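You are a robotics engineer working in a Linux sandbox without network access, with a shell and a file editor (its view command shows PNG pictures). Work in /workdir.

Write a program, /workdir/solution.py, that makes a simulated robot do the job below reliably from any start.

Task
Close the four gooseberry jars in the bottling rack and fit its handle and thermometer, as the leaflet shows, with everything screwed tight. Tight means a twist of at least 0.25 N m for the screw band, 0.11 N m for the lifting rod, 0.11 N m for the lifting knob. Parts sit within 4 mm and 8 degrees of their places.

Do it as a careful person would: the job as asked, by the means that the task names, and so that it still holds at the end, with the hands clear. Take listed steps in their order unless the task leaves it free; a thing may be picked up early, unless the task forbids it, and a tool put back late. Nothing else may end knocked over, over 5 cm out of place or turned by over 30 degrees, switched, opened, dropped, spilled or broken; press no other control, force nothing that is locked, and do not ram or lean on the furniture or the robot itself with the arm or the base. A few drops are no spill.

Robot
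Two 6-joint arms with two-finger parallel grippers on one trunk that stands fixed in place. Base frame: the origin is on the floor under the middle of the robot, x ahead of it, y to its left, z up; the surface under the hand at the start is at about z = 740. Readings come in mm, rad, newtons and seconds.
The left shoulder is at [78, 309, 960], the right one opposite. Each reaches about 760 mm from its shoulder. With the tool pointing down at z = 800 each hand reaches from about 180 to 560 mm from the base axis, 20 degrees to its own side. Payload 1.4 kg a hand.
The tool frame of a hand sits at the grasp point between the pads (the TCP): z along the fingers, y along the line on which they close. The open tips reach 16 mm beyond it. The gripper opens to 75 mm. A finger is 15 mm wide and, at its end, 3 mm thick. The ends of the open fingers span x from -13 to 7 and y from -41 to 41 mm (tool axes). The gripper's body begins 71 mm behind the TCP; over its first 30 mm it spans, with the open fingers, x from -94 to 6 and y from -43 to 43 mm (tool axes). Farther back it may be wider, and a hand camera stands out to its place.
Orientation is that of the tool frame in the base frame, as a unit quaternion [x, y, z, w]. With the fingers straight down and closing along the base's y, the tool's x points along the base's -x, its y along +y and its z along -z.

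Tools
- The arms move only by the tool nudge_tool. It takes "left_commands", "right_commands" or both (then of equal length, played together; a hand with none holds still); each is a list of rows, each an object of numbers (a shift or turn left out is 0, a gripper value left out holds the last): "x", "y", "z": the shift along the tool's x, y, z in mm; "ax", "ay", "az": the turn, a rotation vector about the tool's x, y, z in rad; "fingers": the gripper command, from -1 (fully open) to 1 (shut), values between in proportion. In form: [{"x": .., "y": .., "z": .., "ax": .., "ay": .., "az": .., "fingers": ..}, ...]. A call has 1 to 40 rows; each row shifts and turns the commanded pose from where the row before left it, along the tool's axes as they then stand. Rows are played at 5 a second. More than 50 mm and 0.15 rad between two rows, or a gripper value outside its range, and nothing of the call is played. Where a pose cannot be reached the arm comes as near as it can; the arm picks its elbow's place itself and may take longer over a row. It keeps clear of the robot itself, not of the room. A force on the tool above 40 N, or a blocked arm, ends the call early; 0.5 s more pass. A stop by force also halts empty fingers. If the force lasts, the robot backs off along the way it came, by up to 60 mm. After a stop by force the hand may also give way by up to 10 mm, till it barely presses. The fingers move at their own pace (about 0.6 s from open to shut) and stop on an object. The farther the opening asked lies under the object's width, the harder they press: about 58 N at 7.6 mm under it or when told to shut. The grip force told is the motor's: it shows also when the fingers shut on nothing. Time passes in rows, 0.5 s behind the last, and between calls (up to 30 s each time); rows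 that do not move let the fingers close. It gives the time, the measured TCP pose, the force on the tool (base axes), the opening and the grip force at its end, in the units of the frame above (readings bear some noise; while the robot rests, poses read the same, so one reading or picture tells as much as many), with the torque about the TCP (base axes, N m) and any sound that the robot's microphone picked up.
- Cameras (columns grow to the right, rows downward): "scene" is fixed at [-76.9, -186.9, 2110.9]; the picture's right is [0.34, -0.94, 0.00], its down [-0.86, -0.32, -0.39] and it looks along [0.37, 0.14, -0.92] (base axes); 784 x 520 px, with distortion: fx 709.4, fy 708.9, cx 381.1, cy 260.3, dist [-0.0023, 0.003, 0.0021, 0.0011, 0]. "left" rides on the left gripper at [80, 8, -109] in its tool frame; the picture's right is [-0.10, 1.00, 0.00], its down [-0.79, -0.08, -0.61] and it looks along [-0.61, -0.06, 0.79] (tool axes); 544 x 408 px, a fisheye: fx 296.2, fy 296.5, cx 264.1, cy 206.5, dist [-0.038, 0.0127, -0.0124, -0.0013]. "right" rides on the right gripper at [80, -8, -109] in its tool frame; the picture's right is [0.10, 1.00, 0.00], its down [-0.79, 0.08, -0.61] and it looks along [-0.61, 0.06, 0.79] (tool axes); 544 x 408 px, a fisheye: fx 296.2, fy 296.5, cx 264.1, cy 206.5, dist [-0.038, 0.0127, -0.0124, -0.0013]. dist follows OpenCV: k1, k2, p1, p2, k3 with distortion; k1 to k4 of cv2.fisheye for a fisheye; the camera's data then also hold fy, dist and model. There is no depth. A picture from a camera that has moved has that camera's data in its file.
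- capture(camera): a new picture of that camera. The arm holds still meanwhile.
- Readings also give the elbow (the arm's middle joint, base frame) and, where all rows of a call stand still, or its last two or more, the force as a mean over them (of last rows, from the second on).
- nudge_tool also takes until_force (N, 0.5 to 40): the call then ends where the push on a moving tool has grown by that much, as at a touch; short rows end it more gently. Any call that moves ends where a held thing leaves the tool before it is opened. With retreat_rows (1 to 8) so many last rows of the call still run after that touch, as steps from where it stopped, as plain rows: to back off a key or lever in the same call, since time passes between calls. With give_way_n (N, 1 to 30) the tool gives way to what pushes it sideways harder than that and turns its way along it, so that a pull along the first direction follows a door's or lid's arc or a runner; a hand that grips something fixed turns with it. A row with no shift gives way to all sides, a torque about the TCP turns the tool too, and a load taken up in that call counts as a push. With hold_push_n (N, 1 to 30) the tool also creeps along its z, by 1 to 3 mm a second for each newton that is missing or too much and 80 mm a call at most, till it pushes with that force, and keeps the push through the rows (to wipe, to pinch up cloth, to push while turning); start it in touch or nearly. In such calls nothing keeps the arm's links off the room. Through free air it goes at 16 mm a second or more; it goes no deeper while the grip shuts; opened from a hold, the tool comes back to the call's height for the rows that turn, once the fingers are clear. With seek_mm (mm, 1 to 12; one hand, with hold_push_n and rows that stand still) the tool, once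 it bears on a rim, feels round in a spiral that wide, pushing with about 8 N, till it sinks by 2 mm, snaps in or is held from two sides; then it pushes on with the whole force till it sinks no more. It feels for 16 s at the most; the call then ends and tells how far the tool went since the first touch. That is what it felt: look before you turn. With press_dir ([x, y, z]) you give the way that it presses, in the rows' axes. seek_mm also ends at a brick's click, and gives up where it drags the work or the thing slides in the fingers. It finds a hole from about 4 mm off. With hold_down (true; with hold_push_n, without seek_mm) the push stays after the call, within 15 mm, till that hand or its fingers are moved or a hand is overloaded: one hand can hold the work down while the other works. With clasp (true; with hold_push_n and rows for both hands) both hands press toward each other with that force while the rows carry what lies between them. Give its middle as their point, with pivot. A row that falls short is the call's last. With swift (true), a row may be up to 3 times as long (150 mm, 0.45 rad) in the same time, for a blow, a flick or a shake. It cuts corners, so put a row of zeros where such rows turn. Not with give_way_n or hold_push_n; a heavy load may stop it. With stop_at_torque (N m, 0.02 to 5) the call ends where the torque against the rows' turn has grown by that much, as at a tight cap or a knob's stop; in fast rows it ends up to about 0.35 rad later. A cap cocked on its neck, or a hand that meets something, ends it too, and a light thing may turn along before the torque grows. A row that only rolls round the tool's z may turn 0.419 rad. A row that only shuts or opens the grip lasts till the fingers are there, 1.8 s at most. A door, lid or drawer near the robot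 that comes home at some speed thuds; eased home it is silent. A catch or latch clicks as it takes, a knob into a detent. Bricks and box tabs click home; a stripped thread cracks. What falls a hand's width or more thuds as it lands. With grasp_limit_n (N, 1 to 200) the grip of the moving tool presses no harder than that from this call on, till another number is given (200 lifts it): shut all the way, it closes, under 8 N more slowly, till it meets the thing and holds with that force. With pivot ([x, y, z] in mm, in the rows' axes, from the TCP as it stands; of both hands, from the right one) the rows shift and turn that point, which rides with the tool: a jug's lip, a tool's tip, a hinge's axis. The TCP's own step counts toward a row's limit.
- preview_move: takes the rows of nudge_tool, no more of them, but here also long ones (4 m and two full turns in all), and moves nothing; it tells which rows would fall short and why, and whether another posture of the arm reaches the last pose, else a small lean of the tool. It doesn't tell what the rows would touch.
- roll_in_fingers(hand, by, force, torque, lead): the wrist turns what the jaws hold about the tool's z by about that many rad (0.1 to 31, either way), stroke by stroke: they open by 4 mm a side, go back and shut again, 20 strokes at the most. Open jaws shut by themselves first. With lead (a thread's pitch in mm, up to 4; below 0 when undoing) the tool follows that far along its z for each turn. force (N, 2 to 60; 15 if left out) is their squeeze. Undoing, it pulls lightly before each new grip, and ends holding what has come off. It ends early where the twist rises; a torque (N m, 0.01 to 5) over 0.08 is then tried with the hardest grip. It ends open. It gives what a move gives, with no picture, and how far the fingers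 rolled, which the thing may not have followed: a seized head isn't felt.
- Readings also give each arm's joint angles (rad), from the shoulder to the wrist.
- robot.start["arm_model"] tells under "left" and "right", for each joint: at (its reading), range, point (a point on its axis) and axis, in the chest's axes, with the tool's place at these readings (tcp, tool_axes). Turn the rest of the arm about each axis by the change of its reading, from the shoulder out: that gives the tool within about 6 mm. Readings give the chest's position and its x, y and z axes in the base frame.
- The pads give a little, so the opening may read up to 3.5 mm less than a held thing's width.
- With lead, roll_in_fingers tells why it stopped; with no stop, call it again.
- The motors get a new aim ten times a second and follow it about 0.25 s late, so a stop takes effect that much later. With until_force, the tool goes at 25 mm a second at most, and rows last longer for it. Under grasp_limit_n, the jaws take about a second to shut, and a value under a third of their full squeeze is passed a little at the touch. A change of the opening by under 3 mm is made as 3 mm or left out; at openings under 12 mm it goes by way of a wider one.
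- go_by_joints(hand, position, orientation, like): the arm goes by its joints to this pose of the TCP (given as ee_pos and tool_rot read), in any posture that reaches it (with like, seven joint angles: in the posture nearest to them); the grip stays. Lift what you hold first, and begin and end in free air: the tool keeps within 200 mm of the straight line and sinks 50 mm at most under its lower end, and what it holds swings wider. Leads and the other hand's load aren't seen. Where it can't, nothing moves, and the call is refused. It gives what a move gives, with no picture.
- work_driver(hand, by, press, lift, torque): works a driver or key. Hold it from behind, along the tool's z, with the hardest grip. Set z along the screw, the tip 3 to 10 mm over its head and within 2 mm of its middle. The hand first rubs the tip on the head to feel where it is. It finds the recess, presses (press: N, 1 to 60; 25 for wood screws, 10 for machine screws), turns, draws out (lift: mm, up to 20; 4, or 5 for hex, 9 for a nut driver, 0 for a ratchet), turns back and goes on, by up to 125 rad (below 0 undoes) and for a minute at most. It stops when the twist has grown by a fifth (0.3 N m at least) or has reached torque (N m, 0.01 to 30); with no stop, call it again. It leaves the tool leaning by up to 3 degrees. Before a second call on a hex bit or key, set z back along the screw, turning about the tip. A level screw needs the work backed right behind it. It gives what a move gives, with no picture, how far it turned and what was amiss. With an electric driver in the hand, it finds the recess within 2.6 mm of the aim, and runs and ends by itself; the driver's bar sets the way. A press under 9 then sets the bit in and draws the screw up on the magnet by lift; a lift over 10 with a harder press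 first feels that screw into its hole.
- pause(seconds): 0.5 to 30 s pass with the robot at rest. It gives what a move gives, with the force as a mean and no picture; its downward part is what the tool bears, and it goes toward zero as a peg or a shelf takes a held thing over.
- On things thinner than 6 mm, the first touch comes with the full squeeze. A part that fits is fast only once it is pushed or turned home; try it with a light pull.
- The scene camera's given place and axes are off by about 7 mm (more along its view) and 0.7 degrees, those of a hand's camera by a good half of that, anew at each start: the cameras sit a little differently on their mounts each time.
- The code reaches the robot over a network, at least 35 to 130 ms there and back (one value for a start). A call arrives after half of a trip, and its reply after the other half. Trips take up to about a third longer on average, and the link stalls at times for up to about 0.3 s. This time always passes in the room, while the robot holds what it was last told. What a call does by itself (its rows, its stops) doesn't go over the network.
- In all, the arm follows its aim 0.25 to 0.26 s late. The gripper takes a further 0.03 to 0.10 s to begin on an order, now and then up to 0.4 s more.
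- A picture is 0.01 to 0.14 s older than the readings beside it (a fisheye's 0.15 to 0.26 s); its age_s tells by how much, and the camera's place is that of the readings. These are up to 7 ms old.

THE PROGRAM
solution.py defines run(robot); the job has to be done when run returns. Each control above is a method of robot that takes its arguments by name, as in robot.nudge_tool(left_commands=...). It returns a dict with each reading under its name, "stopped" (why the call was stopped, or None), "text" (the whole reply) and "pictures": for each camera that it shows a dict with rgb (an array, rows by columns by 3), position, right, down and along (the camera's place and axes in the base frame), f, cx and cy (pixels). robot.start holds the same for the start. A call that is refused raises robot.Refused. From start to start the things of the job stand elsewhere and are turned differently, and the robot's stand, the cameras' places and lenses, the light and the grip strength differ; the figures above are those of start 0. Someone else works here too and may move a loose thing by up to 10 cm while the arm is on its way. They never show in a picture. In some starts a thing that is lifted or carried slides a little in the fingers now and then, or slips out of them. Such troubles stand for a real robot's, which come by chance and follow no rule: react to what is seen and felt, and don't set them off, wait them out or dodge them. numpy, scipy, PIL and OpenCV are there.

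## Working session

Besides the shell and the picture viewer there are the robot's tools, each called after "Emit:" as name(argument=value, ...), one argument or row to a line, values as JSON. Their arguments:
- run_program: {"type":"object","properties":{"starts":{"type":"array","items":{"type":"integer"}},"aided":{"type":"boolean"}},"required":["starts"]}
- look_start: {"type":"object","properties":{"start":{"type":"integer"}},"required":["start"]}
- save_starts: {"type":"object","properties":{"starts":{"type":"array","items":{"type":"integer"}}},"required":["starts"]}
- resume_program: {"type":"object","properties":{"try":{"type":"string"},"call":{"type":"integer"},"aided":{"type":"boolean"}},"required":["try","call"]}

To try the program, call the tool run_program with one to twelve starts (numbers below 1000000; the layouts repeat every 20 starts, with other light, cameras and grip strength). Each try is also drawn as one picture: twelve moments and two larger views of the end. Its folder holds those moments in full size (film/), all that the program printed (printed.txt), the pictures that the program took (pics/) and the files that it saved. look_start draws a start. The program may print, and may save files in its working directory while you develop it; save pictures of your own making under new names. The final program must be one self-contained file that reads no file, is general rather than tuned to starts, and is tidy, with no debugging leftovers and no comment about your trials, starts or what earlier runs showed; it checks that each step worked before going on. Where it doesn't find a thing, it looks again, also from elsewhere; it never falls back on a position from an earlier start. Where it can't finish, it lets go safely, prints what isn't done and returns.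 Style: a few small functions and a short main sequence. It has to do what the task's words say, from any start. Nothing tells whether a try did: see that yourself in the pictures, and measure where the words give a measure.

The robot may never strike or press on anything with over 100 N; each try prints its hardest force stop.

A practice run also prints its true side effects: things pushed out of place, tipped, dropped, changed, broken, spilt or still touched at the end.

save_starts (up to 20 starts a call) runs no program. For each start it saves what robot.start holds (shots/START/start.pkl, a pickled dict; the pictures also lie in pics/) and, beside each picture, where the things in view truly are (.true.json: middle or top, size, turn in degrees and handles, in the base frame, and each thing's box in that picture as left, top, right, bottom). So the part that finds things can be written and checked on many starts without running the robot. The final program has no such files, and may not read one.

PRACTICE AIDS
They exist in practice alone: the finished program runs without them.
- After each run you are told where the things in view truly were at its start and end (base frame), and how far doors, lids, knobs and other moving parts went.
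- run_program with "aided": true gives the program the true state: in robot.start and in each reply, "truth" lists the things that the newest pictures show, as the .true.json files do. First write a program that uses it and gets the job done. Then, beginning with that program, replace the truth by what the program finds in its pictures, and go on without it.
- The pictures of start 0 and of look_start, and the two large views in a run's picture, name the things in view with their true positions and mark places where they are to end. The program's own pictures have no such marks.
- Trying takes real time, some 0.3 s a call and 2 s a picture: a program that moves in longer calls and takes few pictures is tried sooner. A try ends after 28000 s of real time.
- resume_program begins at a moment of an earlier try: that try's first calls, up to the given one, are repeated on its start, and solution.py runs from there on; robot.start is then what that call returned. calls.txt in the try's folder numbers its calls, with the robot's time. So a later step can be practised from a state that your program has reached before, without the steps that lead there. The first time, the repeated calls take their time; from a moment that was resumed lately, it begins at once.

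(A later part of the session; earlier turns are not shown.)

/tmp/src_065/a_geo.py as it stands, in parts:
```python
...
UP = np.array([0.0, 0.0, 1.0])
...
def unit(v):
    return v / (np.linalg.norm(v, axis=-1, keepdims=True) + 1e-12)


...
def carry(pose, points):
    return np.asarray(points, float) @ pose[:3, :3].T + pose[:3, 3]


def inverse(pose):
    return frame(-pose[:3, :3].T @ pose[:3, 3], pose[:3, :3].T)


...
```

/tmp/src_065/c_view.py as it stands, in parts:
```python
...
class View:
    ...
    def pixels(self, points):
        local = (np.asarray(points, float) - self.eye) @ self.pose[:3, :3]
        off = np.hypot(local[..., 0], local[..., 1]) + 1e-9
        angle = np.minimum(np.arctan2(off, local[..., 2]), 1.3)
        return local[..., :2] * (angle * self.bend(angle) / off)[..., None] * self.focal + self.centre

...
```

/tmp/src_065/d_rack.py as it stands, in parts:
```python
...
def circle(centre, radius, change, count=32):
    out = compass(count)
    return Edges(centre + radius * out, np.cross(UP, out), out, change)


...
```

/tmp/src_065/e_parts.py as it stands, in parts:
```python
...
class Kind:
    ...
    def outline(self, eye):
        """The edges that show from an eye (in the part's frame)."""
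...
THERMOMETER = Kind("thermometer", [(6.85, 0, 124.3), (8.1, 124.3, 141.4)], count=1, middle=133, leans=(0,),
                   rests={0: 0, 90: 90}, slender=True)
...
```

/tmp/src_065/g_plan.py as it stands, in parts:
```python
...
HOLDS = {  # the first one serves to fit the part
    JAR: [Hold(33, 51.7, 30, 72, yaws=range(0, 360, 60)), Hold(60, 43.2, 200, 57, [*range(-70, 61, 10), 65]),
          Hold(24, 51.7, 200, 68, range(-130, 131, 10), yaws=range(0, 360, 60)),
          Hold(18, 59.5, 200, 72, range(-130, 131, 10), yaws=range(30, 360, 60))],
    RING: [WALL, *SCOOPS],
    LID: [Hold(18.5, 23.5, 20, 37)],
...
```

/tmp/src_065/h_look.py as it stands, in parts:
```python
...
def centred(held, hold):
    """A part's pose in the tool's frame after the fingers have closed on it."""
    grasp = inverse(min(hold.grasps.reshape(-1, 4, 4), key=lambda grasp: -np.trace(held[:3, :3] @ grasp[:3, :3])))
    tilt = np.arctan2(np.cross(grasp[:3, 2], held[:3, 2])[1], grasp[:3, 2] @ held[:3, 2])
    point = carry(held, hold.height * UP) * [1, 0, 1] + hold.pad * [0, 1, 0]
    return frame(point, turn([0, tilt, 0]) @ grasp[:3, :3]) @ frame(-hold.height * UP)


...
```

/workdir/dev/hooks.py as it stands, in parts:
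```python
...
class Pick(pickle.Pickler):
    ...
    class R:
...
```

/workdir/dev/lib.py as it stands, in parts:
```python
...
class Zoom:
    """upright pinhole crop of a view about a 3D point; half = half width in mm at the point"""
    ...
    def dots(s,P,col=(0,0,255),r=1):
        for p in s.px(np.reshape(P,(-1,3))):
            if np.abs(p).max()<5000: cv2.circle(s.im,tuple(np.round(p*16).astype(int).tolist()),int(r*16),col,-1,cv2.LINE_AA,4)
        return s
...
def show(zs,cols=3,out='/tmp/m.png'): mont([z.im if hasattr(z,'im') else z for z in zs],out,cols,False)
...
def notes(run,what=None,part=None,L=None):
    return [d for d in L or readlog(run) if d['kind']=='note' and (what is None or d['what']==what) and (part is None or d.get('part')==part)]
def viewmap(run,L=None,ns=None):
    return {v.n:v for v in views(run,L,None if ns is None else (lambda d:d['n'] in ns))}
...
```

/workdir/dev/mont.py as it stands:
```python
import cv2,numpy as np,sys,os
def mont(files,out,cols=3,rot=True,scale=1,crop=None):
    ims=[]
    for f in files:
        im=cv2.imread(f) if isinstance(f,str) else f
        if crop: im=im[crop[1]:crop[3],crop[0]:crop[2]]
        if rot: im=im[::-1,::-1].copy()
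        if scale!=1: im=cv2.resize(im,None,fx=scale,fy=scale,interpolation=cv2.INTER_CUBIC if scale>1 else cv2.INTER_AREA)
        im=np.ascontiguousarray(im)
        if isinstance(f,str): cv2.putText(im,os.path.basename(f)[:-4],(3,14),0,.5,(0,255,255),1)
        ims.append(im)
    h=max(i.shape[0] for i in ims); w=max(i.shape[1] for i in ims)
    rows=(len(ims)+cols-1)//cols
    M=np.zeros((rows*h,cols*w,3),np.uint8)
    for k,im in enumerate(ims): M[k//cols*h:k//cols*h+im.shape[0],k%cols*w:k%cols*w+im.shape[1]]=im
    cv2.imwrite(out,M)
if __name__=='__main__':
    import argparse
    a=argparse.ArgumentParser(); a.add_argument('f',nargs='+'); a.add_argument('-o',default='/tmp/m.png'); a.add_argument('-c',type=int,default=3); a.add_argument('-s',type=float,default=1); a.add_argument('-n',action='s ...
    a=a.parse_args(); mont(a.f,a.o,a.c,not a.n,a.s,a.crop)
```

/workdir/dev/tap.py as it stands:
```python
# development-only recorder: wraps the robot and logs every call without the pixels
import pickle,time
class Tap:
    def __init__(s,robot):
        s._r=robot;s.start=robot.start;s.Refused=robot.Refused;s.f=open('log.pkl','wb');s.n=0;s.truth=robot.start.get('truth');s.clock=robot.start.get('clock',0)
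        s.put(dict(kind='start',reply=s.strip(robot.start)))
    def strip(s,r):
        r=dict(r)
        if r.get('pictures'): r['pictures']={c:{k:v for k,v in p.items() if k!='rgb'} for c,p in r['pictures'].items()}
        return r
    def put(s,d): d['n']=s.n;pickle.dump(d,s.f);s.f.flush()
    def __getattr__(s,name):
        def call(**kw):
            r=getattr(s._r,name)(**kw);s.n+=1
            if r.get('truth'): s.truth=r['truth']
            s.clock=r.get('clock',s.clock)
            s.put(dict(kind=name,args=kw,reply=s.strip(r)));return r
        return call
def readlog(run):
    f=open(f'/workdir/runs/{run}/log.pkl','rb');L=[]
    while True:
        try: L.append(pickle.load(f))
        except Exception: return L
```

```bash
cd /workdir && cat src/b_arm.py src/c_view.py
```

```text
# ---------------------------------------------------------------- arms

JOINTS = [0, 1, 3, 4, 5, 6]
PLAY = np.radians([0.14, 0.02, 0.02, 0.02, 0.05, 0.02])
DRAG = np.array([1.5, 4, 2, 1.5, 1.5, 1.5]) * 1e-3
STILL = np.array([1.2, 1.5, 2.5, 4, 4, 4]) * 1e-3
ROW_KEYS = ("x", "y", "z", "ax", "ay", "az")
OPEN = 75.0
STRAIGHT, BENT = 0.48, 0.87  # the elbow's limit, and the angle under which the hand swings on after a move

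# A chain's errors: joint offsets, the camera's seat, the joints' give under weight, a shift of the whole.
ERROR_MEAN = np.r_[np.radians([0, -1.35, 0, 0, 0, 0]), np.zeros(6), np.radians([0.08, 0.09, 0.52, 0.62]), np.zeros(3)]
ERROR_SPREAD = np.r_[np.radians([0.6, 0.6, 0.6, 3, 2, 2.7]), [0.3] * 3, np.radians([0.22] * 3),
                     np.radians([0.02, 0.03, 0.06, 0.08]), [6.0] * 3]
TIPS = np.array([3.0, 0, 10])


def turns(axis, angles):
    """Rotation matrices about one axis."""
    cross = np.cross(np.eye(3), axis)
    angles = np.asarray(angles)[..., None, None]
    return np.eye(3) + np.sin(angles) * cross + (1 - np.cos(angles)) * (cross @ cross)


def angle_about(axis, a, b):
    return np.arctan2(np.cross(a, b) @ axis, (a * b).sum(-1) - (a @ axis) * (b @ axis))


def apply(matrices, vectors):
    return (matrices @ vectors[..., None])[..., 0]


class Chain:
    """An arm's kinematics, as read and as they truly are."""

    def __init__(self, start, side):
        model, chest = start["arm_model"][side], np.array(start["chest position"])
        self.rest = np.array(model["at"])[JOINTS]
        self.low, self.high = np.array(model["range"])[JOINTS].T
        self.low[2] = STRAIGHT
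        self.points = np.array(model["point"])[JOINTS] + chest
        self.axes = unit(np.array(model["axis"])[JOINTS])
        self.tool = frame(model["tcp"] + chest, squared(np.transpose(model["tool_axes"])))
        self.seat = self.mount = inverse(self.tool) @ camera_pose(start["pictures"][side])
        self.wrist = self.points[4] + self.axes[4] * ((self.points[5] - self.points[4]) @ self.axes[4])
        self.errors = ERROR_MEAN.copy()

    def links(self, angles):
        """Tool poses, and each joint's place and axis, for one or many postures."""
        axes, origin = np.eye(3), np.zeros(3)
        places, lines = [], []
        for j, (point, axis) in enumerate(zip(self.points, self.axes)):
            place = origin + axes @ point
            axes = axes @ turns(axis, angles[..., j] - self.rest[j])
            origin = place - axes @ point
            places.append(origin + axes @ point)
            lines.append(axes @ axis)
        return frame(origin, axes) @ self.tool, np.stack(places, -2), np.stack(lines, -2)

    def solve(self, poses):
        """Joint angles for one or many tool poses, and how far they keep from their ends (below 0: out of reach)."""
        moved = poses @ inverse(self.tool)
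        base, shoulder, elbow, hinge = self.points[:4]
        first, side, fifth, sixth = self.axes[[0, 1, 4, 5]]
        wrist = apply(moved[..., :3, :3], self.wrist) + moved[..., :3, 3]
        swing = angle_about(first, self.wrist - base, wrist - base)
        back = turns(first, -swing)
        wrist, axes = apply(back, wrist - base) + base, back @ moved[..., :3, :3]
        sway = np.arcsin(np.clip((axes @ sixth) @ side, -1, 1)) - np.arcsin(sixth @ side)
        sway = sway * np.sign(np.cross(fifth, sixth) @ side)
        pitch = angle_about(side, turns(fifth, sway) @ sixth, axes @ sixth)
        roll = angle_about(sixth, fifth, (turns(fifth, -sway) @ turns(side, -pitch) @ axes) @ fifth)
        span = wrist - turns(side, pitch) @ (self.wrist - hinge) - shoulder
        upper, fore = elbow - shoulder, hinge - elbow
        cosine = ((span * span).sum(-1) - upper @ upper - fore @ fore) / (2 * np.sqrt((upper @ upper) * (fore @ fore)))
        bend = np.arccos(np.clip(cosine, -1, 1)) - angle_about(side, upper, fore)
        lift = angle_about(side, upper + turns(side, bend) @ fore, span)
        angles = self.rest + np.stack([swing, lift, bend, pitch - lift - bend, sway, roll], -1)
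        angles = wrapped(angles - (self.low + self.high) / 2, 2 * np.pi) + (self.low + self.high) / 2
        return angles, np.minimum(angles - self.low, self.high - angles).min(-1)

    def twist(self, angles, errors):
        """How far the joints truly stand from their readings."""
        tool, places, lines = self.links(angles)
        centres = np.concatenate([(places[..., 1:3, :] + places[..., 2:4, :]) / 2, places[..., 4:, :],
                                  (tool @ [-40, 0, -110, 1])[..., None, :3]], -2)
        weights = np.array([15, 14, 4.5, 4, 8]) * 1e-3
        twist = np.zeros(angles.shape) + errors[:6]
        for j in range(1, 5):
            lever = weights[j - 1:] @ (centres[..., j - 1:, :] - places[..., j:j + 1, :])
            twist[..., j] += errors[11 + j] * (np.cross(UP, lever) * lines[..., j, :]).sum(-1)
        return twist

    def shift(self, errors):
        """The readings are about right where the hand works, whatever the joints' offsets."""
        return errors[16:] + self.tool[:3, 3] - self.links(self.rest + self.twist(self.rest, errors))[0][:3, 3]

    def true_tool(self, angles, errors=None):
        errors = self.errors if errors is None else errors
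        return shifted(self.links(angles + self.twist(angles, errors))[0], self.shift(errors))

    def true_mount(self, errors=None):
        return nudged(frame(TIPS), (self.errors if errors is None else errors)[6:12]) @ shifted(self.seat, -TIPS)

    def readings_for(self, poses):
        """The joint readings at which the tool truly has these poses, and the room left to the joints' ends."""
        angles = self.solve(shifted(poses, -self.shift(self.errors)))[0]
        angles = angles - self.twist(angles, self.errors)
        reached = np.abs(self.true_tool(angles) - poses)[..., :3, 3].max(-1) < 1
        return angles, np.where(reached, self.solve(self.links(angles)[0])[1], -1)


def line(start, end, step=30.0, swing=6.0):
    """Poses along a straight move, at most step mm and swing degrees apart."""
    whole = gap(start, end)
    count = int(max(np.linalg.norm(whole[:3]) / step, np.degrees(np.linalg.norm(whole[3:])) / swing)) + 1
    return np.array([nudged(start, whole * (i + 1) / count) for i in range(count)])


def grip_command(width):
    return float(np.clip(1 - 2 * width / OPEN, -1, 1))


class Arm:
    """One arm, moved and read in true poses. Its aim leads the joints by their sag and their drag."""

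    def __init__(self, robot, side):
        self.robot, self.side, self.chain = robot, side, Chain(robot.start, side)
        self.angles, self.slack, self.sag, self.way = self.chain.rest, np.zeros(6), np.zeros(6), np.zeros(6)
        self.outward, self.tried = np.sign(self.chain.points[0, 1]), []
        self.load = self.hold = self.held = self.clamped = self.unsure = None
        self.note(robot.start)
        self.aim = self.read

    def note(self, reply):
        self.reply = reply
        self.width, self.force, self.torque, self.squeeze = (
            np.array(reply[f"{self.side}_{k}"]) for k in ("gripper_width", "contact_force", "ft_torque", "grasp_force"))
        self.note_pose(frame(reply[self.side + "_ee_pos"], Rotation.from_quat(reply[self.side + "_tool_rot"]).as_matrix()))

    def note_pose(self, read):
        self.read = read
        self.pass_by(self.chain.solve(read)[0])

    def pass_by(self, angles):
        """Follow the play in the gears as the motors go to new angles."""
        self.slack = np.clip(self.slack - (angles - self.angles), -PLAY, PLAY)
        self.angles = angles

    @property
    def pose(self):
        return self.chain.true_tool(self.angles + self.slack)

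    def check_grip(self):
        if abs(self.width - self.clamped) > 3:
            raise Trouble(f"the {self.load.kind.name} has slipped")

    def send(self, rows, **options):
        """Play rows; where the robot has moved the aim itself, take the aim anew from the readings."""
        self.note(self.robot.nudge_tool(**{self.side + "_commands": rows}, **options))
        halted = bool(self.reply["stopped"]) or "out of reach" in self.reply["text"]
        if halted or {"hold_push_n", "give_way_n"} & set(options):
            self.aim = self.read
        return not halted

    def rows_to(self, goals):
        rows = []
        for goal in goals:
            for pose in line(self.aim, goal, 49, 8.4):
                step = inverse(self.aim) @ pose
                rows.append(dict(zip(ROW_KEYS, np.r_[step[:3, 3], turn_of(step)].tolist())))
                self.aim = pose
        return rows

    def follow_angles(self, postures, width=None, rest=0, **options):
        """Go through postures, a row each; False if the robot stopped short."""
        aims = []
        for last, posture in zip([self.angles + self.slack, *postures], postures):
            self.way = np.where(np.abs(posture - last) > STILL, np.sign(posture - last), self.way)
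            aims.append(posture + self.sag + self.way * (DRAG + PLAY))
        elbows = np.minimum(np.vstack([self.angles, postures])[-8:, 2], BENT)
        rest += int(min(35 * np.ptp(elbows), 10)) if rest else 0
        rows = self.rows_to(self.chain.links(np.array(aims))[0]) + [{"x": 0.0} for _ in range(rest)]
        if width is not None:
            rows[0]["fingers"] = grip_command(width)
        for angles in postures[:-1] if np.abs(postures[-1] - self.angles).max() > 0.1 else ():
            self.pass_by(angles)
        return all(self.send(rows[i:i + 40], **options) for i in range(0, len(rows), 40))

    def postures(self, poses):
        angles, room = self.chain.readings_for(np.asarray(poses))
        if room.min() < -0.02:
            raise Trouble(f"the {self.side} hand cannot reach {np.round(poses[-1][:3, 3])}")
        return angles

    def follow(self, poses, **options):
        return self.follow_angles(self.postures(poses), **options)

    def glide(self, pose, step=30.0, **options):
        """Move in a straight line."""
        return self.follow(line(self.pose, pose, step), **options)

    def swing_path(self, start, end):
        """Postures from one to another, easing in and out."""
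        poses = self.chain.links(np.linspace(start, end, 5))[0]
        steps = np.array([gap(a, b) for a, b in zip(poses, poses[1:])])
        count = int(max(np.linalg.norm(steps[:, :3], axis=1).sum() / 36, np.linalg.norm(steps[:, 3:], axis=1).sum() / 0.115)) + 2
        pace = np.minimum(np.minimum(np.arange(count) + 0.6, count - 0.4 - np.arange(count)), 1.5)
        return start + np.cumsum(pace)[:, None] / pace.sum() * (end - start)

    def swing(self, pose, **options):
        """Move by the joints."""
        return self.follow_angles(self.swing_path(self.angles, self.postures([pose])[0]), **options)

    def trim(self):
        """In free air: learn the sag from how far the joints trail their aim."""
        trail = self.chain.solve(self.aim)[0] - self.angles - self.slack - self.way * (DRAG + PLAY)
        self.sag = np.clip((self.sag + trail) / 2, -0.06, 0.06)

    def settle(self, pose, within=0.7, tries=5):
        """Correct the aim till the hand rests at a pose in free air; small errors of the wrist are left to the big joints."""
        for _ in range(tries):
            miss = gap(self.pose, pose)
            if np.linalg.norm(miss[:3]) < within and np.linalg.norm(miss[3:]) < 0.015:
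                break
            self.trim()
            now = self.angles + self.slack
            tool, places, lines = self.chain.links(now)
            sweep = np.cross(lines, tool[:3, 3] - places).T
            move = self.postures([pose])[0] - now
            spared = np.where(np.abs(move[3:]) < 0.006, move[3:], 0)
            self.follow_angles([now + move + np.r_[np.linalg.solve(sweep[:, :3], sweep[:, 3:] @ spared), -spared]], rest=1)

    def lower(self, poses):
        """Go through poses in free air and correct the aim at each: joints that are on the move follow best."""
        for pose in poses:
            for _ in range(2):
                self.trim()
                self.glide(pose, step=7, rest=1)
                if self.pose[2, 3] < pose[2, 3] + 7:
                    break
            else:
                self.glide(over(self.pose, 25), step=10, rest=1)
                raise Blocked(f"the {self.side} hand has met something on its way down")
        self.trim()

    def shape(self, width=OPEN):
        """Points over the hand and what it holds."""
        return np.vstack([hand_shape(self.width), carry(self.held, self.load.kind.hull)]) if self.load else hand_shape(width)

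    def grip(self, width, **options):
        """Set the fingers and wait for them."""
        self.send([{"fingers": grip_command(width)}, {"x": 0.0}], **options)

    def wait(self, seconds):
        self.note(self.robot.pause(seconds=seconds))

    def look(self):
        picture = self.robot.capture(camera=self.side)["pictures"][self.side]
        self.note_pose(camera_pose(picture) @ inverse(self.chain.mount))
        view = View(picture, self.chain, self.angles + self.slack)
        hide_hand(view, self.width)
        return view


# ---------------------------------------------------------------- pictures

BRIGHT = np.array([1, 1, 1.0]) / 3
WARM = np.array([1, 0, -1.0]) / 2


def camera_pose(picture):
    return frame(picture["position"], squared(np.transpose([picture[k] for k in ("right", "down", "along")])))


class View:
    """A hand camera's picture with its lens, its pose and the pixels that the hand leaves free."""

    def __init__(self, picture, chain, angles):
        self.chain, self.angles, self.dist = chain, angles, picture["dist"]
        self.focal = np.array([picture["f"], picture["fy"]])
        self.centre = np.array([picture["cx"], picture["cy"]])
        self.rgb = cv2.GaussianBlur(np.float32(picture["rgb"]), (0, 0), 0.6)
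        rows, columns = np.indices(self.rgb.shape[:2])
        self.free = np.uint8(np.hypot(columns - self.centre[0], rows - self.centre[1]) < 0.98 * self.focal[0])
        self.place()

    def place(self):
        """Take the pose from the arm's errors as they are known now."""
        self.tool = self.chain.true_tool(self.angles)
        self.pose = self.tool @ self.chain.true_mount()

    @property
    def eye(self):
        return self.pose[:3, 3]

    def grain(self):
        return grain(self.rgb, 1) * self.free[..., None]

    def green(self):
        return cv2.GaussianBlur(np.float32(greenness(self, np.indices(self.free.shape)[::-1].transpose(1, 2, 0))), (0, 0), 1.5) * self.free

    def bend(self, angle):
        """The fisheye's factor on an angle."""
        return np.polyval([*self.dist[::-1], 1], angle * angle)

    def pixels(self, points):
        local = (np.asarray(points, float) - self.eye) @ self.pose[:3, :3]
        off = np.hypot(local[..., 0], local[..., 1]) + 1e-9
        angle = np.minimum(np.arctan2(off, local[..., 2]), 1.3)
        return local[..., :2] * (angle * self.bend(angle) / off)[..., None] * self.focal + self.centre

    def rays(self, pixels):
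        flat = (np.asarray(pixels, float) - self.centre) / self.focal
        angle = seen = np.linalg.norm(flat, axis=-1, keepdims=True)
        for _ in range(8):
            angle = np.minimum(seen / self.bend(angle), 1.3)
        return np.concatenate([unit(flat) * np.sin(angle), np.cos(angle)], -1) @ self.pose[:3, :3].T

    def ground(self, pixels, height):
        rays = self.rays(pixels)
        return self.eye + rays * (height - self.eye[2]) / rays[..., 2:]

    def shows(self, pixels):
        return sample(self.free, pixels, cv2.INTER_NEAREST) > 0

    def colours(self, pixels):
        return sample(self.rgb, pixels)


def sample(image, pixels, method=cv2.INTER_LINEAR):
    pixels = np.float32(pixels)
    flat = pixels.reshape(-1, 2)
    grid = np.resize(flat, (len(flat) // 1024 + 1, 1024, 2))
    values = cv2.remap(image, grid, None, method).reshape(-1, *image.shape[2:])
    return values[:len(flat)].reshape(pixels.shape[:-1] + image.shape[2:])


class Edges:
    """Points on a thing's visible edges, in its own frame.

    Each has the edge's direction, a direction that leads across it, and the change of colour that way
    (zeros where any change will do)."""

    def __init__(self, points, along, across, change):
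        self.points = np.reshape(points, (-1, 3)).astype(float)
        self.along, self.across, self.change = (np.broadcast_to(a, self.points.shape) for a in (along, across, change))

    def fields(self):
        return self.points, self.along, self.across, self.change

    def __getitem__(self, chosen):
        return Edges(*(a[chosen] for a in self.fields()))

    def __add__(self, other):
        return Edges(*(np.vstack(pair) for pair in zip(self.fields(), other.fields())))

    def moved(self, by):
        return Edges(self.points + by, *self.fields()[1:])

    def drawn(self, view, pose):
        """Pixels and unit normals in a view."""
        pixels, along, across = view.pixels(carry(pose, [self.points, self.points + 0.3 * self.along,
                                                         self.points + 0.3 * self.across]))
        normals = unit((along - pixels)[:, ::-1] * [1, -1])
        return pixels, normals * np.where(((across - pixels) * normals).sum(1) < 0, -1, 1)[:, None]


def segment(start, end, across, change, count):
    shares = (np.arange(count)[:, None] + 0.5) / count
    return Edges(start + shares * (end - start), unit(end - start), across, change)


def step_sizes(steps, change):
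    """How much of the expected change there is in some steps of colour."""
    return np.where(change.any(-1), np.einsum("...i,...i", steps, change), np.sqrt(np.einsum("...i,...i", steps, steps) / 3))


def steps_across(view, pixels, normals, change, reach):
    """For each edge point, the size of the colour step at half-pixel offsets along its normal."""
    offsets = np.arange(-reach - 1, reach + 1.01, 0.5)
    line = pixels[:, None] + offsets[:, None] * normals[:, None]
    sideways = (normals[:, ::-1] * [1, -1])[:, None]
    profile = sum(view.colours(line + k * sideways) for k in (-1, 0, 1)) / 3
    sizes = step_sizes(profile[:, 2:] - profile[:, :-2], change[:, None])
    return offsets[1:-1], sizes * view.shows(line[:, 1:-1])


def find_edges(view, pose, edges, reach):
    """The edges that the view can show, where it has them, their normals and their strength."""
    pixels, normals = edges.drawn(view, pose)
    shown = view.shows(pixels)
    edges, pixels, normals = edges[shown], pixels[shown], normals[shown]
    offsets, sizes = steps_across(view, pixels, normals, edges.change, reach)
    left, middle, right = sizes[:, :-2], sizes[:, 1:-1], sizes[:, 2:]
    peaks = middle * ((middle >= left) & (middle >= right))
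    best = np.argmax(np.sqrt(np.maximum(peaks, 0)) * np.exp(-0.5 * (offsets[1:-1] / reach) ** 2), 1)
    a, b, c, strength = (v[np.arange(len(best)), best] for v in (left, middle, right, peaks))
    offset = offsets[best + 1] + 0.5 * np.clip(0.5 * (a - c) / np.minimum(a - 2 * b + c, -1e-6), -1, 1)
    return edges, pixels + offset[:, None] * normals, normals, np.clip((strength - 1.5) / 4, 0, 1)


class Fit:
    """A pose fitted to edges, with the share of them that it meets and its information matrix."""

    def __init__(self, pose, share, count, information):
        self.pose, self.share, self.count, self.information = pose, share, count, information


def fit_pose(views, pose, outline, spread, reaches=(6, 4, 3, 2, 2), pivot=(0, 0, 0)):
    """Move a pose till the outline lies on the views' edges; spread is its prior about the pivot (mm and degrees, base axes)."""
    prior = pose = pose @ frame(pivot)
    stiffness = 1 / (np.r_[spread[:3], np.radians(spread[3:])] + 1e-6) ** 2
    probes = np.diag([0.1, 0.1, 0.1, 0.002, 0.002, 0.002])
    back = inverse(frame(pivot))
    for reach in reaches:
        found = [(v, *find_edges(v, pose @ back, outline(carry(inverse(pose @ back), v.eye)), reach)) for v in views]
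        trust = np.concatenate([f[4] for f in found])

        def misses(at):
            return np.concatenate([((v.pixels(carry(at @ back, e.points)) - px) * n).sum(1) for v, e, px, n, _ in found])

        miss = misses(pose)
        slope = np.array([(misses(nudged(pose, p)) - miss) / p.sum() for p in probes])
        for _ in range(3):
            weights = trust / (1 + (miss / (0.25 * reach + 0.1)) ** 2) ** 2
            information = (slope * weights) @ slope.T
            step = np.linalg.solve(information + np.diag(stiffness), stiffness * gap(pose, prior) - slope @ (weights * miss))
            pose = nudged(pose, step)
            miss = misses(pose)
    met = trust * (np.abs(miss) < 0.8)
    return Fit(pose @ back, met.sum() / max(len(met), 1), met.sum(), information)
```

```bash
cd /workdir && cat src/e_parts.py && cat > /tmp/a.py <<'E'
from lib import *
zs=[]
for run in ('065_start81','065_start90'):
    L=readlog(run);N=notes(run,'load','thermometer',L)
    V=viewmap(run,L,[n['views'][0] for n in N])
    for n in N[:2]:
        v=V[n['views'][0]];im=np.ascontiguousarray(v.raw[...,::-1]).copy()
        e=THERMOMETER.outline(carry(inverse(n['pose']),v.eye))
        im=cv2.resize(im,None,fx=1.5,fy=1.5,interpolation=cv2.INTER_CUBIC)
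        for p in v.pixels(carry(n['pose'],e.points)): cv2.circle(im,(int(p[0]*1.5+.5),int(p[1]*1.5+.5)),1,(0,0,255),-1)
        zs.append(im)
show(zs,2)
E
dev/py /tmp/a.py; for s in 82 83 86 87 92 94 97 99; do echo == $s; awk '/== thermometer/{f=1} /== (lifting )?rod/{f=0} f' runs/065_start$s/trace.txt | grep -E "load|rack|aim|press|seated|at [lr]" | cut -c1-170; done
```

```text
# ---------------------------------------------------------------- the parts' shapes

ANY = np.zeros(3)
RED = np.array([1, -1, 0.0]) / 1.4


class Kind:
    """A part as a stack of cylinders (radius, bottom, top), with its tint against wood and other marked edges.

    Above the height smooth the stack stands for a rounded shape, of which only the silhouette shows.
    It may be found with any of its leans (degrees); rests tells at which leans it may be let go, and how it then settles.
    A slender part either stands upright or lies, and is easily knocked over."""

    def __init__(self, name, stack, **traits):
        self.name, self.stack = name, np.array(stack, float)
        self.tint, self.marks, self.smooth, self.rests, self.slender = ANY, None, np.inf, {0: 0}, False
        vars(self).update(traits, bulk=np.array(traits.get("bulk", stack), float))
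        self.radius, self.length = self.bulk[:, 0].max(), self.bulk[-1, 2]
        self.hull = np.vstack([radius * compass(12) + z * UP for radius, *ends in self.bulk for z in ends])
        self.size = len(self.outline(np.array([100, 0, 200])).points)

    def crosses(self, points, rays):
        """Whether rays from points run into the stack."""
        radius, bottom, top = self.stack.T[:, :, None]
        square, half = (rays[:, :2] ** 2).sum(1) + 1e-9, (points * rays)[:, :2].sum(1)
        root = half ** 2 - square * ((points[:, :2] ** 2).sum(1) - (radius - 0.1) ** 2)
        side = (-half + np.sqrt(np.maximum(root, 0)) * [[[-1]], [[1]]]) / square
        ends = (np.array([bottom + 0.1, top - 0.1]) - points[:, 2]) / (rays[:, 2] + 1e-9)
        return (np.minimum(side[1], ends.max(0)) > np.maximum(np.maximum(side[0], ends.min(0)), 0) + 1e-6).any(0)

    def outline(self, eye):
        """The edges that show from an eye (in the part's frame)."""
        rows = []
        for radius, bottom, top in self.stack:
            out = compass(int(radius * 1.6) + 8)
            rows += [np.hstack([radius * out + z * UP, np.cross(UP, out), out + up * UP]) for z, up in ((bottom, -1), (top, 1))]
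            graze = np.arccos(min(radius / (np.hypot(*eye[:2]) + 1e-9), 1))
            for angle in np.arctan2(eye[1], eye[0]) + np.array([-graze, graze]):
                out = np.array([np.cos(angle), np.sin(angle), 0])
                rows += [np.r_[radius * out + z * UP, UP, out] for z in np.arange(bottom + 2, top - 1, 4 / np.sin(graze + 0.01))]
        points, along, across = np.split(np.vstack(rows), 3, 1)
        sight = unit(eye - points)
        outer = ~self.crosses(points, -sight)
        edges = Edges(points, along, across, -self.tint * outer[:, None])
        edges = edges[~self.crosses(points, sight) & (outer | (points[:, 2] < self.smooth))]
        return edges + self.marks(eye) if self.marks else edges


def opening(radius, height, change, side=1):
    """Marks for a hole in a part's top (side 1) or bottom (side -1)."""
    edges = circle(height * UP, radius, change, int(radius * 1.6) + 8)
    return lambda eye: edges[:None if side * (eye[2] - height) > 15 else 0]


def flats(eye):
    """Marks for the jar's six sides."""
    edges = hexagon(0 * UP, 26, ANY) + hexagon(48 * UP, 26, ANY)
    edges = edges[facing(edges, eye) > 0]
    out = np.repeat(compass(6), 8, 0)
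    corners = Edges(30 * out + np.tile(np.linspace(4, 44, 8), 6)[:, None] * UP, UP, np.cross(UP, out), ANY)
    return edges + corners[(unit(eye * [1, 1, 0]) * out).sum(1) > -0.45]


def neck(eye):
    """Marks for the jar's neck, and for its contents, which show through the glass only from the side."""
    aside, steep = unit(np.cross(UP, eye)), unit(eye - 30 * UP)[2]
    lines = [(21.8, 55, 68, 4)] + [(22.2, 4, 40, 9)] * int(abs(steep) < 0.75)
    sides = [segment(radius * out + low * UP, radius * out + high * UP, out, ANY, count)
             for radius, low, high, count in lines for out in (aside, -aside)]
    base = circle(4 * UP, 22, ANY, 40)
    return sum(sides, circle(68.8 * UP, 21.6, ANY, 44) + base[(steep < 0.6) & ((eye[2] < 0) | (base.points[:, :2] @ eye[:2] > 0))])


JAR = Kind("jar", [(22, 47.6, 48), (12.8, 48, 61.1)], tint=-RED, marks=neck, bulk=[(28, 0, 48), (21.7, 48, 73)],
           count=4, middle=30, leans=(0, 14, 90, 110), rests={0: 0, 90: 90})
RING = Kind("ring", [(21.9, 0, 3.5)], tint=RED, marks=opening(16.7, 3.5, RED), count=4, middle=2, leans=(0, 25))
LID = Kind("lid", [(20.9, 7.3, 11.2), (11.6, 11.2, 20.8)], tint=-RED, bulk=[(12.5, 0, 7), (21.5, 7, 11), (12, 11, 22)],
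           count=4, middle=12, leans=(0, 25))
BAND = Kind("band", [(25.5, 0, 19.5)], marks=opening(14.7, 20.5, BRIGHT), count=4, middle=15, leans=(0, 15))
THERMOMETER = Kind("thermometer", [(6.85, 0, 124.3), (8.1, 124.3, 141.4)], count=1, middle=133, leans=(0,),
                   rests={0: 0, 90: 90}, slender=True)
ROD = Kind("rod", [(7.9, 0, 14.5), (6, 14.5, 87), (9.85, 87, 109), (3.7, 109, 120.8)], count=1, middle=112, leans=(0,),
           rests={0: 0, 90: 90}, slender=True)
KNOB = Kind("knob", [(10.6, 0, 16), (18.4, 16, 28), (15, 28.3, 30), (11, 28.3, 31.6), (6, 28.3, 33)], smooth=28.1,
            marks=opening(4.2, 0, BRIGHT, -1), count=1, middle=20, leans=(0, 180, 90, 62), rests={0: 0, 90: 90, 105: 90})
KINDS = (JAR, RING, LID, BAND, THERMOMETER, ROD, KNOB)

FLATS = Kind("flats", [(22, 3, 47.5)], marks=flats)
HOLDER = Kind("holder", [(17, 0, 31)], middle=15)
PUCK = Kind("puck", [(19.5, -12, 0), (16, 0, 4)], middle=0)
POCKET = Kind("pocket", [(33, 0, RIM)], middle=14)
TUBE = Kind("sleeve", [(10, 6, 50)], marks=opening(7, 50, BRIGHT), middle=50)
LEAFLET = Kind("leaflet", [(260, 0, 265)], middle=0)
STUD = Kind("stud", [(8, 6, 19.5), (3.7, 19.5, 33)], middle=33)
== 82
 909  1592   at l pitch 60 [-1.   0.  -0.1][ 0.1 -0.1 -0.1] F [-0.5  0.2  1.6]
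 911  1594   load w 16.1 pad [-0.5 -0.1 11.5] [-0.3 -0.1 -0.3][ 0.2  0.2 -0.3] share 0.61 truth[613.0, 136.0, 822.0]750.0 y-89.0 t1
 915  1602   load w 15.8 pad [-0.5  0.1 11.6] [0.  0.2 0.1][-0.1 -0.2  0.1] share 0.77 truth[557.0, -184.0, 913.0]842.0 y-114.0 t0
 915  1602   rack [0. 0. 0.][0. 0. 0.] share 0.00 count 0
 915  1602   aim [ 566.2 -189.9  748. ] [0. 0. 0.] share 0.00
 919  1609    press 34 from [-0.   0.9 42.6] to [ 1.3 -0.6 35. ] F [ 2.5 -2.1 -0.2] w 15.8
 920  1611    press -3 from [ 1.3 -0.6 35. ] to [ 1.2 -0.8  0.4] F [ 1.  -0.2  0. ] w 15.8
 924  1615   seated 0.39 [-1.2  3.2 -1.1] truth[567.0, -192.0, 820.0]748.0 y-113.0 t0
== 83
 937  1512   at l pitch 50 [-0.  -0.8  0.2][ 0.1  0.  -0.1] F [-0.6 -1.   0.5]
 939  1514   load w 15.6 pad [ 1.5  0.3 10.2] [0.9 0.3 0.6][-0.1 -3.9  0.1] share 0.64 truth[560.0, 185.0, 822.0]750.0 y-90.0 t0
 943  1522   load w 15.6 pad [ 1.7  0.1 10.2] [ 0.1 -0.2 -0.1][ 0.   0.2 -0. ] share 0.68 truth[529.0, -119.0, 911.0]839.0 y-108.0 t5
 943  1522   rack [0. 0. 0.][0. 0. 0.] share 0.00 count 0
 943  1522   aim [ 545.5 -127.6  748. ] [0. 0. 0.] share 0.00
 947  1530    press 34 from [ 1.2 -1.5 52.6] to [ 0.4 -1.1 39.8] F [ 0.8 -1.6 -0.2] w 15.6
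 951  1535    press 34 from [-0.1 -0.9 46.9] to [ 1.8 -2.4 38.1] F [ 0.4 -0.2 -0.7] w 15.6
 955  1540    press 34 from [-0.8  0.2 41.7] to [ 0.7 -1.3 38. ] F [ 1.4 -1.8 -0.4] w 15.6
 959  1546    press 34 from [-0.7  0.1 45.8] to [ 1.1 -1.6 41.2] F [ 2.  -0.8  0.5] w 15.6
 963  1552    press 34 from [-0.9  0.4 41.6] to [ 0.6 -0.6 37.4] F [-0.5  0.1 -0.4] w 15.6
 964  1555    press -3 from [ 0.6 -0.6 37.4] to [ 0.3 -0.7  6.8] F [-0.9 -0.4  2.1] w 15.6
 965  1556    press -7 from [ 0.3 -0.7  6.8] to [ 0.3 -0.1  5.4] F [-2.7  1.6  2.1] w 15.6
 969  1560   seated 0.48 [-2.5  2.8  0.2] truth[545.0, -128.0, 819.0]748.0 y-106.0 t0
== 86
 827  1404   at l pitch 25 [-0.1  0.  -0.1][-0.1 -0.   0.2] F [2.3 2.  0. ]
 829  1405   load w 15.8 pad [ 0.8  0.  11.5] [ 0.2  0.  -0.2][ 0.   4.9 -0. ] share 0.53 truth[560.0, 488.0, 822.0]750.0 y-90.0 t1
 833  1413   load w 15.8 pad [ 0.8  0.1 11.4] [ 0.   0.1 -0.1][-0.2 -0.2  0.1] share 0.53 truth[547.0, 129.0, 918.0]846.0 y-134.0 t4
 833  1413   rack [-0.2  0.  -0. ][ 0.  0. -0.] share 0.00 count 0
 833  1413   aim [546.9 134.6 747.6] [-1.9  0.2 -0.4] share 1.00
 837  1418    press 34 from [-2.7  0.9 47. ] to [ 0.5 -0.3 41.2] F [0.9 0.4 3. ] w 15.8
 841  1422    press 34 from [ 0.1  0.  45.7] to [-1.4  1.  33.5] F [ 0.9 -0.2  0.1] w 15.8
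 842  1425    press -3 from [-1.4  1.  33.5] to [-1.3  1.  -0.1] F [-0.4 -0.6  2.3] w 15.8
 846  1429   seated 0.39 [-2.8  1.3  0.9] truth[553.0, 130.0, 819.0]748.0 y-134.0 t0
== 87
1133  1912   at l pitch 35 [-0.2 -0.7 -0.9][ 0.   0.2 -0.1] F [-2.6 -0.2 -1.1]
1135  1914   load w 16.0 pad [0.2 0.  9.5] [-0.1  0.  -0.2][ 0.   4.4 -0. ] share 0.56 truth[610.0, 385.0, 822.0]750.0 y-88.0 t1
1139  1920   load w 16.0 pad [0.7 0.1 9.8] [0.5 0.1 0.4][-0.1 -0.6  0. ] share 0.59 truth[583.0, 68.0, 911.0]840.0 y-121.0 t3
1139  1920   rack [0. 0. 0.][0. 0. 0.] share 0.00 count 0
1139  1920   aim [579.7  69.  748. ] [0. 0. 0.] share 0.00
1143  1925    press 34 from [-1.4  0.9 46.1] to [ 2.5 -1.  40.6] F [ 0.2 -0.8  3.2] w 16.0
1147  1930    press 34 from [-0.8  0.4 46.3] to [ 1.3 -1.5 40.7] F [0.1 0.4 0.6] w 16.0
1151  1934    press 34 from [ 1.2 -1.  48.9] to [ 2.4 -0.9 40.5] F [ 1.3 -0.5  1.9] w 16.0
1155  1938    press 34 from [-0.4  0.9 46. ] to [-1.7  1.4 35.7] F [ 1.2 -0.8  0.4] w 16.0
1156  1941    press -3 from [-1.7  1.4 35.7] to [-1.5  1.  -0.9] F [-1.8  0.8 -0.7] w 16.0
1160  1944   seated 0.39 [-2.1 -0.1  0.1] truth[585.0, 67.0, 819.0]748.0 y-122.0 t0
== 92
 782  1376   at l pitch 40 [-0.1 -0.2 -0.8][0.1 0.3 0. ] F [0.5 0.3 1.5]
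 784  1378   load w 15.8 pad [-2.1  0.   9.2] [ 0.1  0.  -0.1][-0.1  2.4  0.1] share 0.47 truth[517.0, 267.0, 822.0]750.0 y-94.0 t0
 788  1384   load w 15.8 pad [-2.  -0.2  9.1] [ 0.1 -0.2 -0.1][ 0.1  0.1 -0.1] share 0.57 truth[500.0, -98.0, 916.0]844.0 y-130.0 t2
 788  1384   rack [0. 0. 0.][0. 0. 0.] share 0.00 count 0
 788  1384   aim [497.9 -91.3 748. ] [0. 0. 0.] share 0.00
 792  1389    press 34 from [-0.4  0.4 45.9] to [ 1.5 -1.5 40.2] F [ 0.3 -0.6  1.2] w 15.8
 796  1393    press 34 from [-0.1 -0.1 47.3] to [ 1.6 -1.7 39.9] F [-1.1  0.2  0.2] w 15.8
 800  1398    press 34 from [-0.3 -0.2 46.1] to [ 0.8 -1.2 39.9] F [1.1 0.5 1.5] w 15.8
 804  1402    press 34 from [-1.2  0.3 45. ] to [-0.8  1.5 33.7] F [ 1.4 -1.1  0.3] w 15.8
 805  1404    press -3 from [-0.8  1.5 33.7] to [ 0.   0.7 -0.1] F [-0.3 -0.9 -0.2] w 15.8
 809  1408   seated 0.46 [-1.3  1.2 -0.7] truth[501.0, -95.0, 819.0]748.0 y-129.0 t0
== 94
 990  1567   at r pitch 60 [-0.  -1.7 -3.1][-0.1  0.4  0. ] F [0.2 0.1 0.9]
 992  1568   load w 16.0 pad [ 0.3  0.1 11.9] [0.8 0.1 0.5][-0.2 -4.1  0.3] share 0.64 truth[612.0, 134.0, 822.0]750.0 y-91.0 t0
 996  1574   load w 16.0 pad [ 0.5  0.2 11.8] [ 0.2  0.2 -0. ][-0.3  0.2  0.5] share 0.72 truth[600.0, -165.0, 912.0]840.0 y-110.0 t5
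 996  1574   rack [0. 0. 0.][0. 0. 0.] share 0.00 count 0
 996  1574   aim [ 610.9 -167.4  748. ] [0. 0. 0.] share 0.00
1000  1580    press 34 from [-2.5  0.3 43.8] to [ 1.3  0.7 37. ] F [0.  0.9 0.3] w 16.0
1001  1583    press -3 from [ 1.3  0.7 37. ] to [ 1.7  0.9 -0.4] F [ 0.  -0.4  0.8] w 16.0
1005  1586   seated 0.27 [-5.9 -1.5 -0.2] truth[611.0, -167.0, 819.0]748.0 y-109.0 t0
== 97
 920  1564   at l pitch 20 [-0.2 -0.1 -0.9][-0.2  0.2  0.1] F [-1.7 -1.   0. ]
 922  1566   load w 15.9 pad [0.7 0.1 9.6] [ 0.3  0.1 -0.1][-0.1  4.9  0.1] share 0.63 truth[510.0, 333.0, 822.0]750.0 y-90.0 t0
 926  1572   load w 15.9 pad [0.7 0.  9.5] [ 0.  -0.1 -0. ][ 0.1 -0.2 -0.1] share 0.52 truth[469.0, 20.0, 914.0]842.0 y-127.0 t4
 926  1572   rack [-1.3  0.9 -0.1][-0.  0.  0.] share 0.96 count 27
 926  1572   aim [468.9  21.2 747.7] [-1.2  0.9 -0.3] share 0.96
 930  1577    press 34 from [ 0.4  2.5 44.2] to [ 0.7  1.3 40.8] F [ 1.6 -0.8  3.3] w 15.9
 934  1581    press 34 from [-0.5  0.1 46.2] to [ 0.  -0.3 40.7] F [ 0.3 -0.6  2.6] w 15.9
 938  1586    press 34 from [-0.3  0.8 46.5] to [ 1.7 -0.4 41. ] F [ 1.  -0.8  0.5] w 15.9
 942  1590    press 34 from [-0.6 -1.  46. ] to [-1.5 -0.1 35. ] F [ 0.4 -0.7  0.2] w 15.9
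 943  1593    press -3 from [-1.5 -0.1 35. ] to [-0.8 -0.5 -0.5] F [ 0.5 -0.6  1.6] w 15.9
 947  1597   seated 0.41 [-2.   0.9 -0.5] truth[469.0, 25.0, 820.0]748.0 y-127.0 t2
== 99
 907  1545   at l pitch 25 [ 0.4 -0.7  0. ][-0.1 -0.2 -0.2] F [ 1.  -0.5  1.2]
 909  1547   load w 15.7 pad [ 0.1 -0.  10.2] [ 0.1 -0.  -0. ][ 0.   3.9 -0. ] share 0.37 truth[560.0, 384.0, 822.0]750.0 y-90.0 t0
 913  1554   load w 15.7 pad [ 0.3  0.2 10.4] [0.2 0.2 0.1][-0.5 -0.3  0.2] share 0.50 truth[540.0, 58.0, 919.0]847.0 y-130.0 t4
 913  1554   rack [-0.2  0.5 -0. ][0. 0. 0.] share 0.40 count 2
 913  1554   aim [540.7  63.7 747.5] [-1.7  0.7 -0.5] share 1.00
 917  1560    press 34 from [-1.7  1.1 45.9] to [-1.4  1.  33.6] F [0.9 1.  0.6] w 15.7
 918  1563    press -3 from [-1.4  1.  33.6] to [-0.6  1.3 -2.1] F [0.4 0.  1.8] w 15.7
 922  1567   seated 0.38 [-0.  -1.3  0.2] truth[546.0, 56.0, 819.0]748.0 y-130.0 t0
```

View /tmp/m.png

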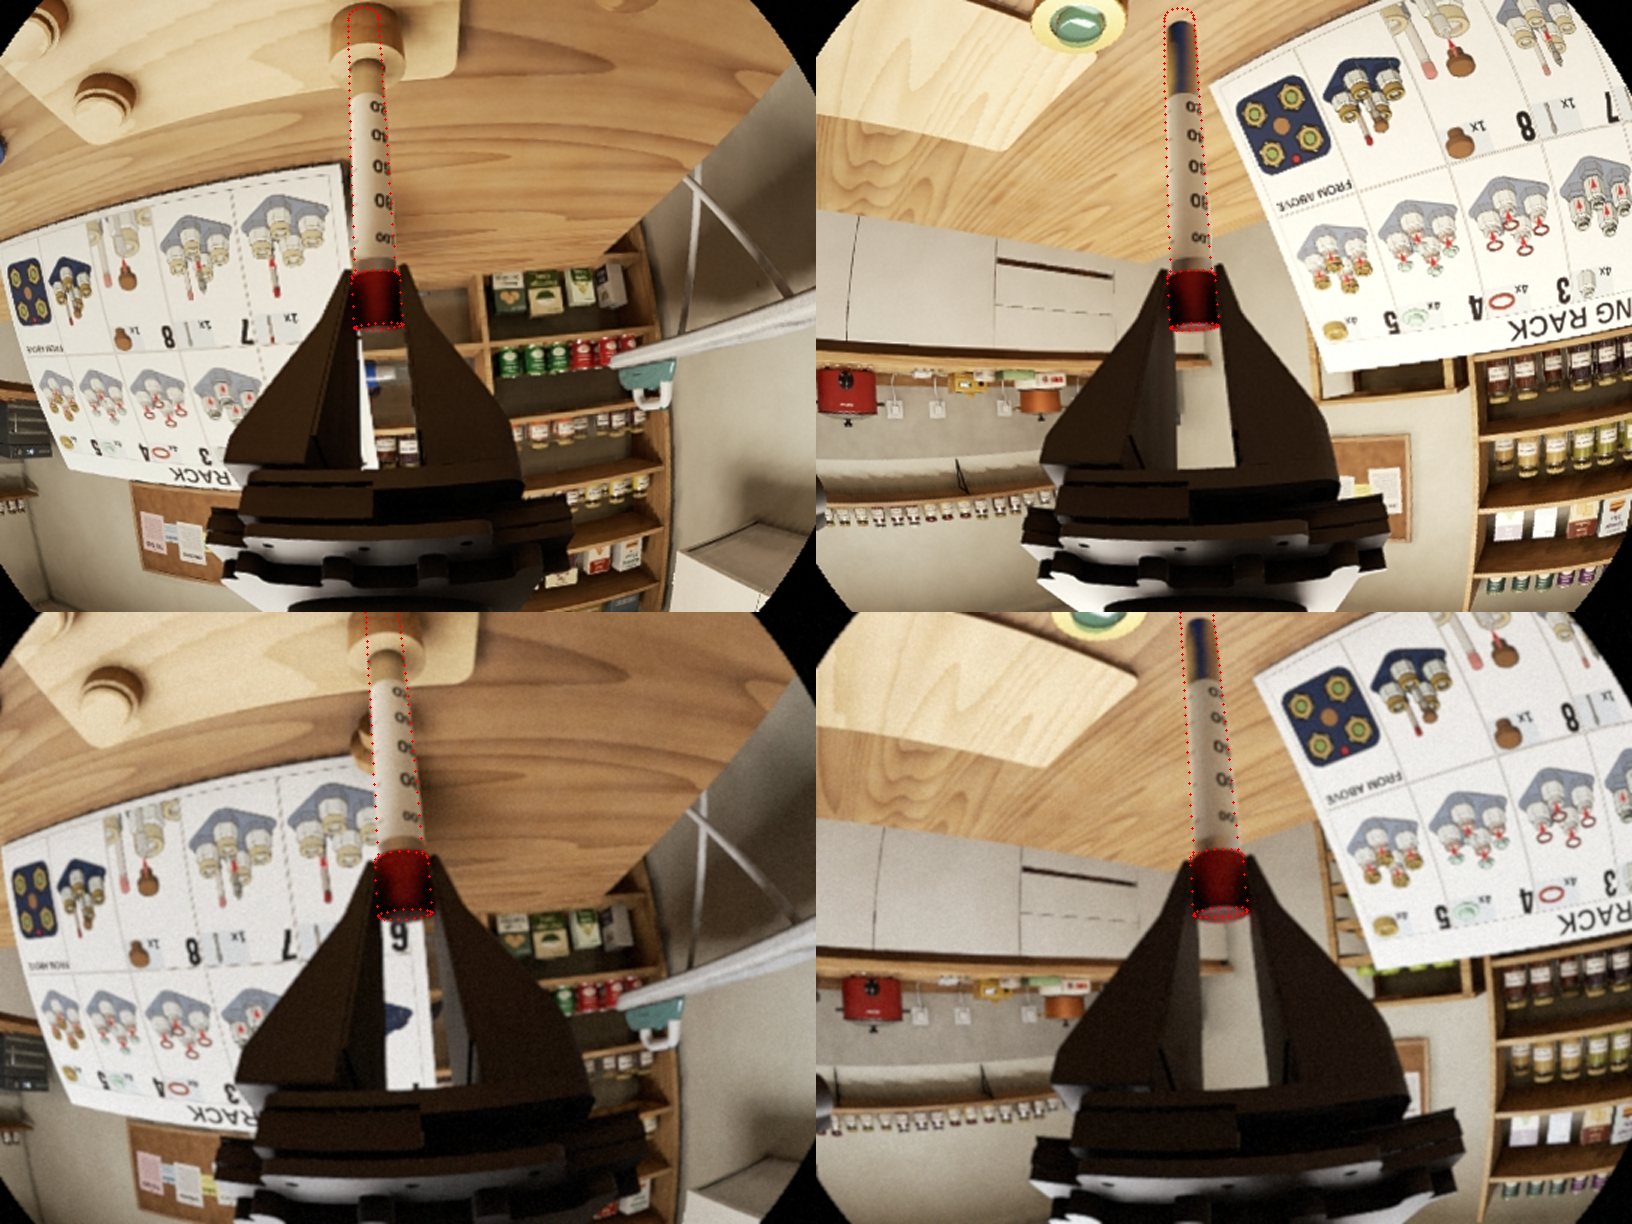

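```bash
cd /workdir && cat > /tmp/a.py <<'E'
from lib import *
zs=[]
for run in ('065_start81','065_start86','065_start97','065_start99'):
    L=readlog(run);N=notes(run,'load','thermometer',L);R=notes(run,'refine','thermometer',L)[-1]
    V=viewmap(run,L,[n['views'][0] for n in N])
    v0,v1=V[N[0]['views'][0]],V[N[1]['views'][0]]
    held=centred(inverse(v0.tool)@R['pose'],HOLDS[THERMOMETER][0]);P=v1.tool@held
    side=unit(np.cross(P[:3,2],v1.eye-P[:3,3]))
    for zc,half in ((22,26),(120,26)):
        z=Zoom(v1,carry(P,zc*UP),half,380,.7)
        for h in range(0,145,5):
            for r in (0,5,7,8.1):
                for s in (-1,1): z.dots(carry(P,h*UP)+s*r*side,(0,0,255) if h%20 else (0,255,0),.9)
        zs.append(z)
show(zs[0::2]+zs[1::2],4)
E
dev/py /tmp/a.py; for r in runs/06[45]_*; do awk '/ == /{k=$4} /  rack /{print k, $NF}' $r/trace.txt; done | awk '{n[$1]++; if($2<25)l[$1]++; if($2<8)z[$1]++} END{for(k in n)print k,n[k],l[k]+0,z[k]+0}'; for r in runs/06[45]_*; do awk '/== rod/{f=1} /== knob/{f=0} f' $r/trace.txt | grep -E "  load w" | head -1 | cut -c1-100; done
```

```text
jar 81 1 0
rod 18 2 0
thermometer 20 18 18
lid 84 9 0
ring 78 2 0
knob 18 6 5
band 81 8 4
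1308  2054   load w 18.9 pad [-0.6  0.2 10.4] [-0.1  0.2  0.1][-0.3 -0.1 -0. ] share 0.67 
 916  1616   load w 18.8 pad [ 1.8  0.1 10.5] [-0.1  0.1 -0.1][-0.1  0.6  0. ] share 0.67 
 922  1616   load w 19.1 pad [ 0.6  0.2 10.8] [-0.   0.2 -0. ][-0.2  0.5  0. ] share 0.69 
1080  1780   load w 19.0 pad [ 0.2  0.  10.6] [-0.2  0.   0. ][-0.3  0.2  0.1] share 0.62 
2064  3107   load w 18.9 pad [ 0.3  0.  10. ] [-0.4  0.  -0.2][ 0.2  2.3 -0. ] share 0.49 
 882  1562   load w 19.0 pad [-0.3  0.  10.8] [-0.3  0.   0. ][ 0.2  0.3 -0.1] share 0.63 
1277  2024   load w 18.9 pad [ 0.2  0.2 10.5] [-0.3  0.2 -0.3][-0.1  0.6  0. ] share 0.66 
1090  1946   load w 18.7 pad [ 0.5  0.5 10.6] [-0.   0.5  0. ][-0.5  0.1  0.2] share 0.69 
 837  1394   load w 18.9 pad [ 2.5  0.  11. ] [ 0.2  0.  -0.1][-0.1  0.8  0.1] share 0.72 
 952  1558   load w 18.9 pad [ 0.6  0.4 11.2] [-0.1  0.4 -0.1][-0.5  0.1  0.2] share 0.72 
 937  1638   load w 18.6 pad [ 1.8 -0.2 12.3] [ 0.4 -0.2  0.5][-0.3  0.3  0.2] share 0.69 
 985  1586   load w 18.7 pad [ 1.2 -0.1 10.3] [ 0.3 -0.1  0.3][-0.2 -1.6  0.2] share 0.60 
 861  1449   load w 19.1 pad [ 0.2  0.2 10.9] [0.1 0.2 0.2][ 0.2  0.4 -0. ] share 0.72 
1175  1963   load w 19.0 pad [ 0.4  0.4 10.5] [-0.1  0.4  0.1][ 0.1  0.2 -0. ] share 0.59 
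 821  1424   load w 19.1 pad [ 0.4  0.  11.1] [-0.6  0.  -0.2][-0.2  0.   0.1] share 0.60 
1019  1606   load w 18.8 pad [ 1.3  0.2 11.4] [0.4 0.2 0.1][-0.3  0.6  0.2] share 0.75 
 959  1613   load w 18.9 pad [ 0.9  0.1 10. ] [-0.1  0.1  0.2][ 0.2 -0.1 -0. ] share 0.65 
 934  1584   load w 19.0 pad [ 1.   0.3 10.5] [-0.2  0.3  0. ][-0.5  0.3  0.1] share 0.58 
```

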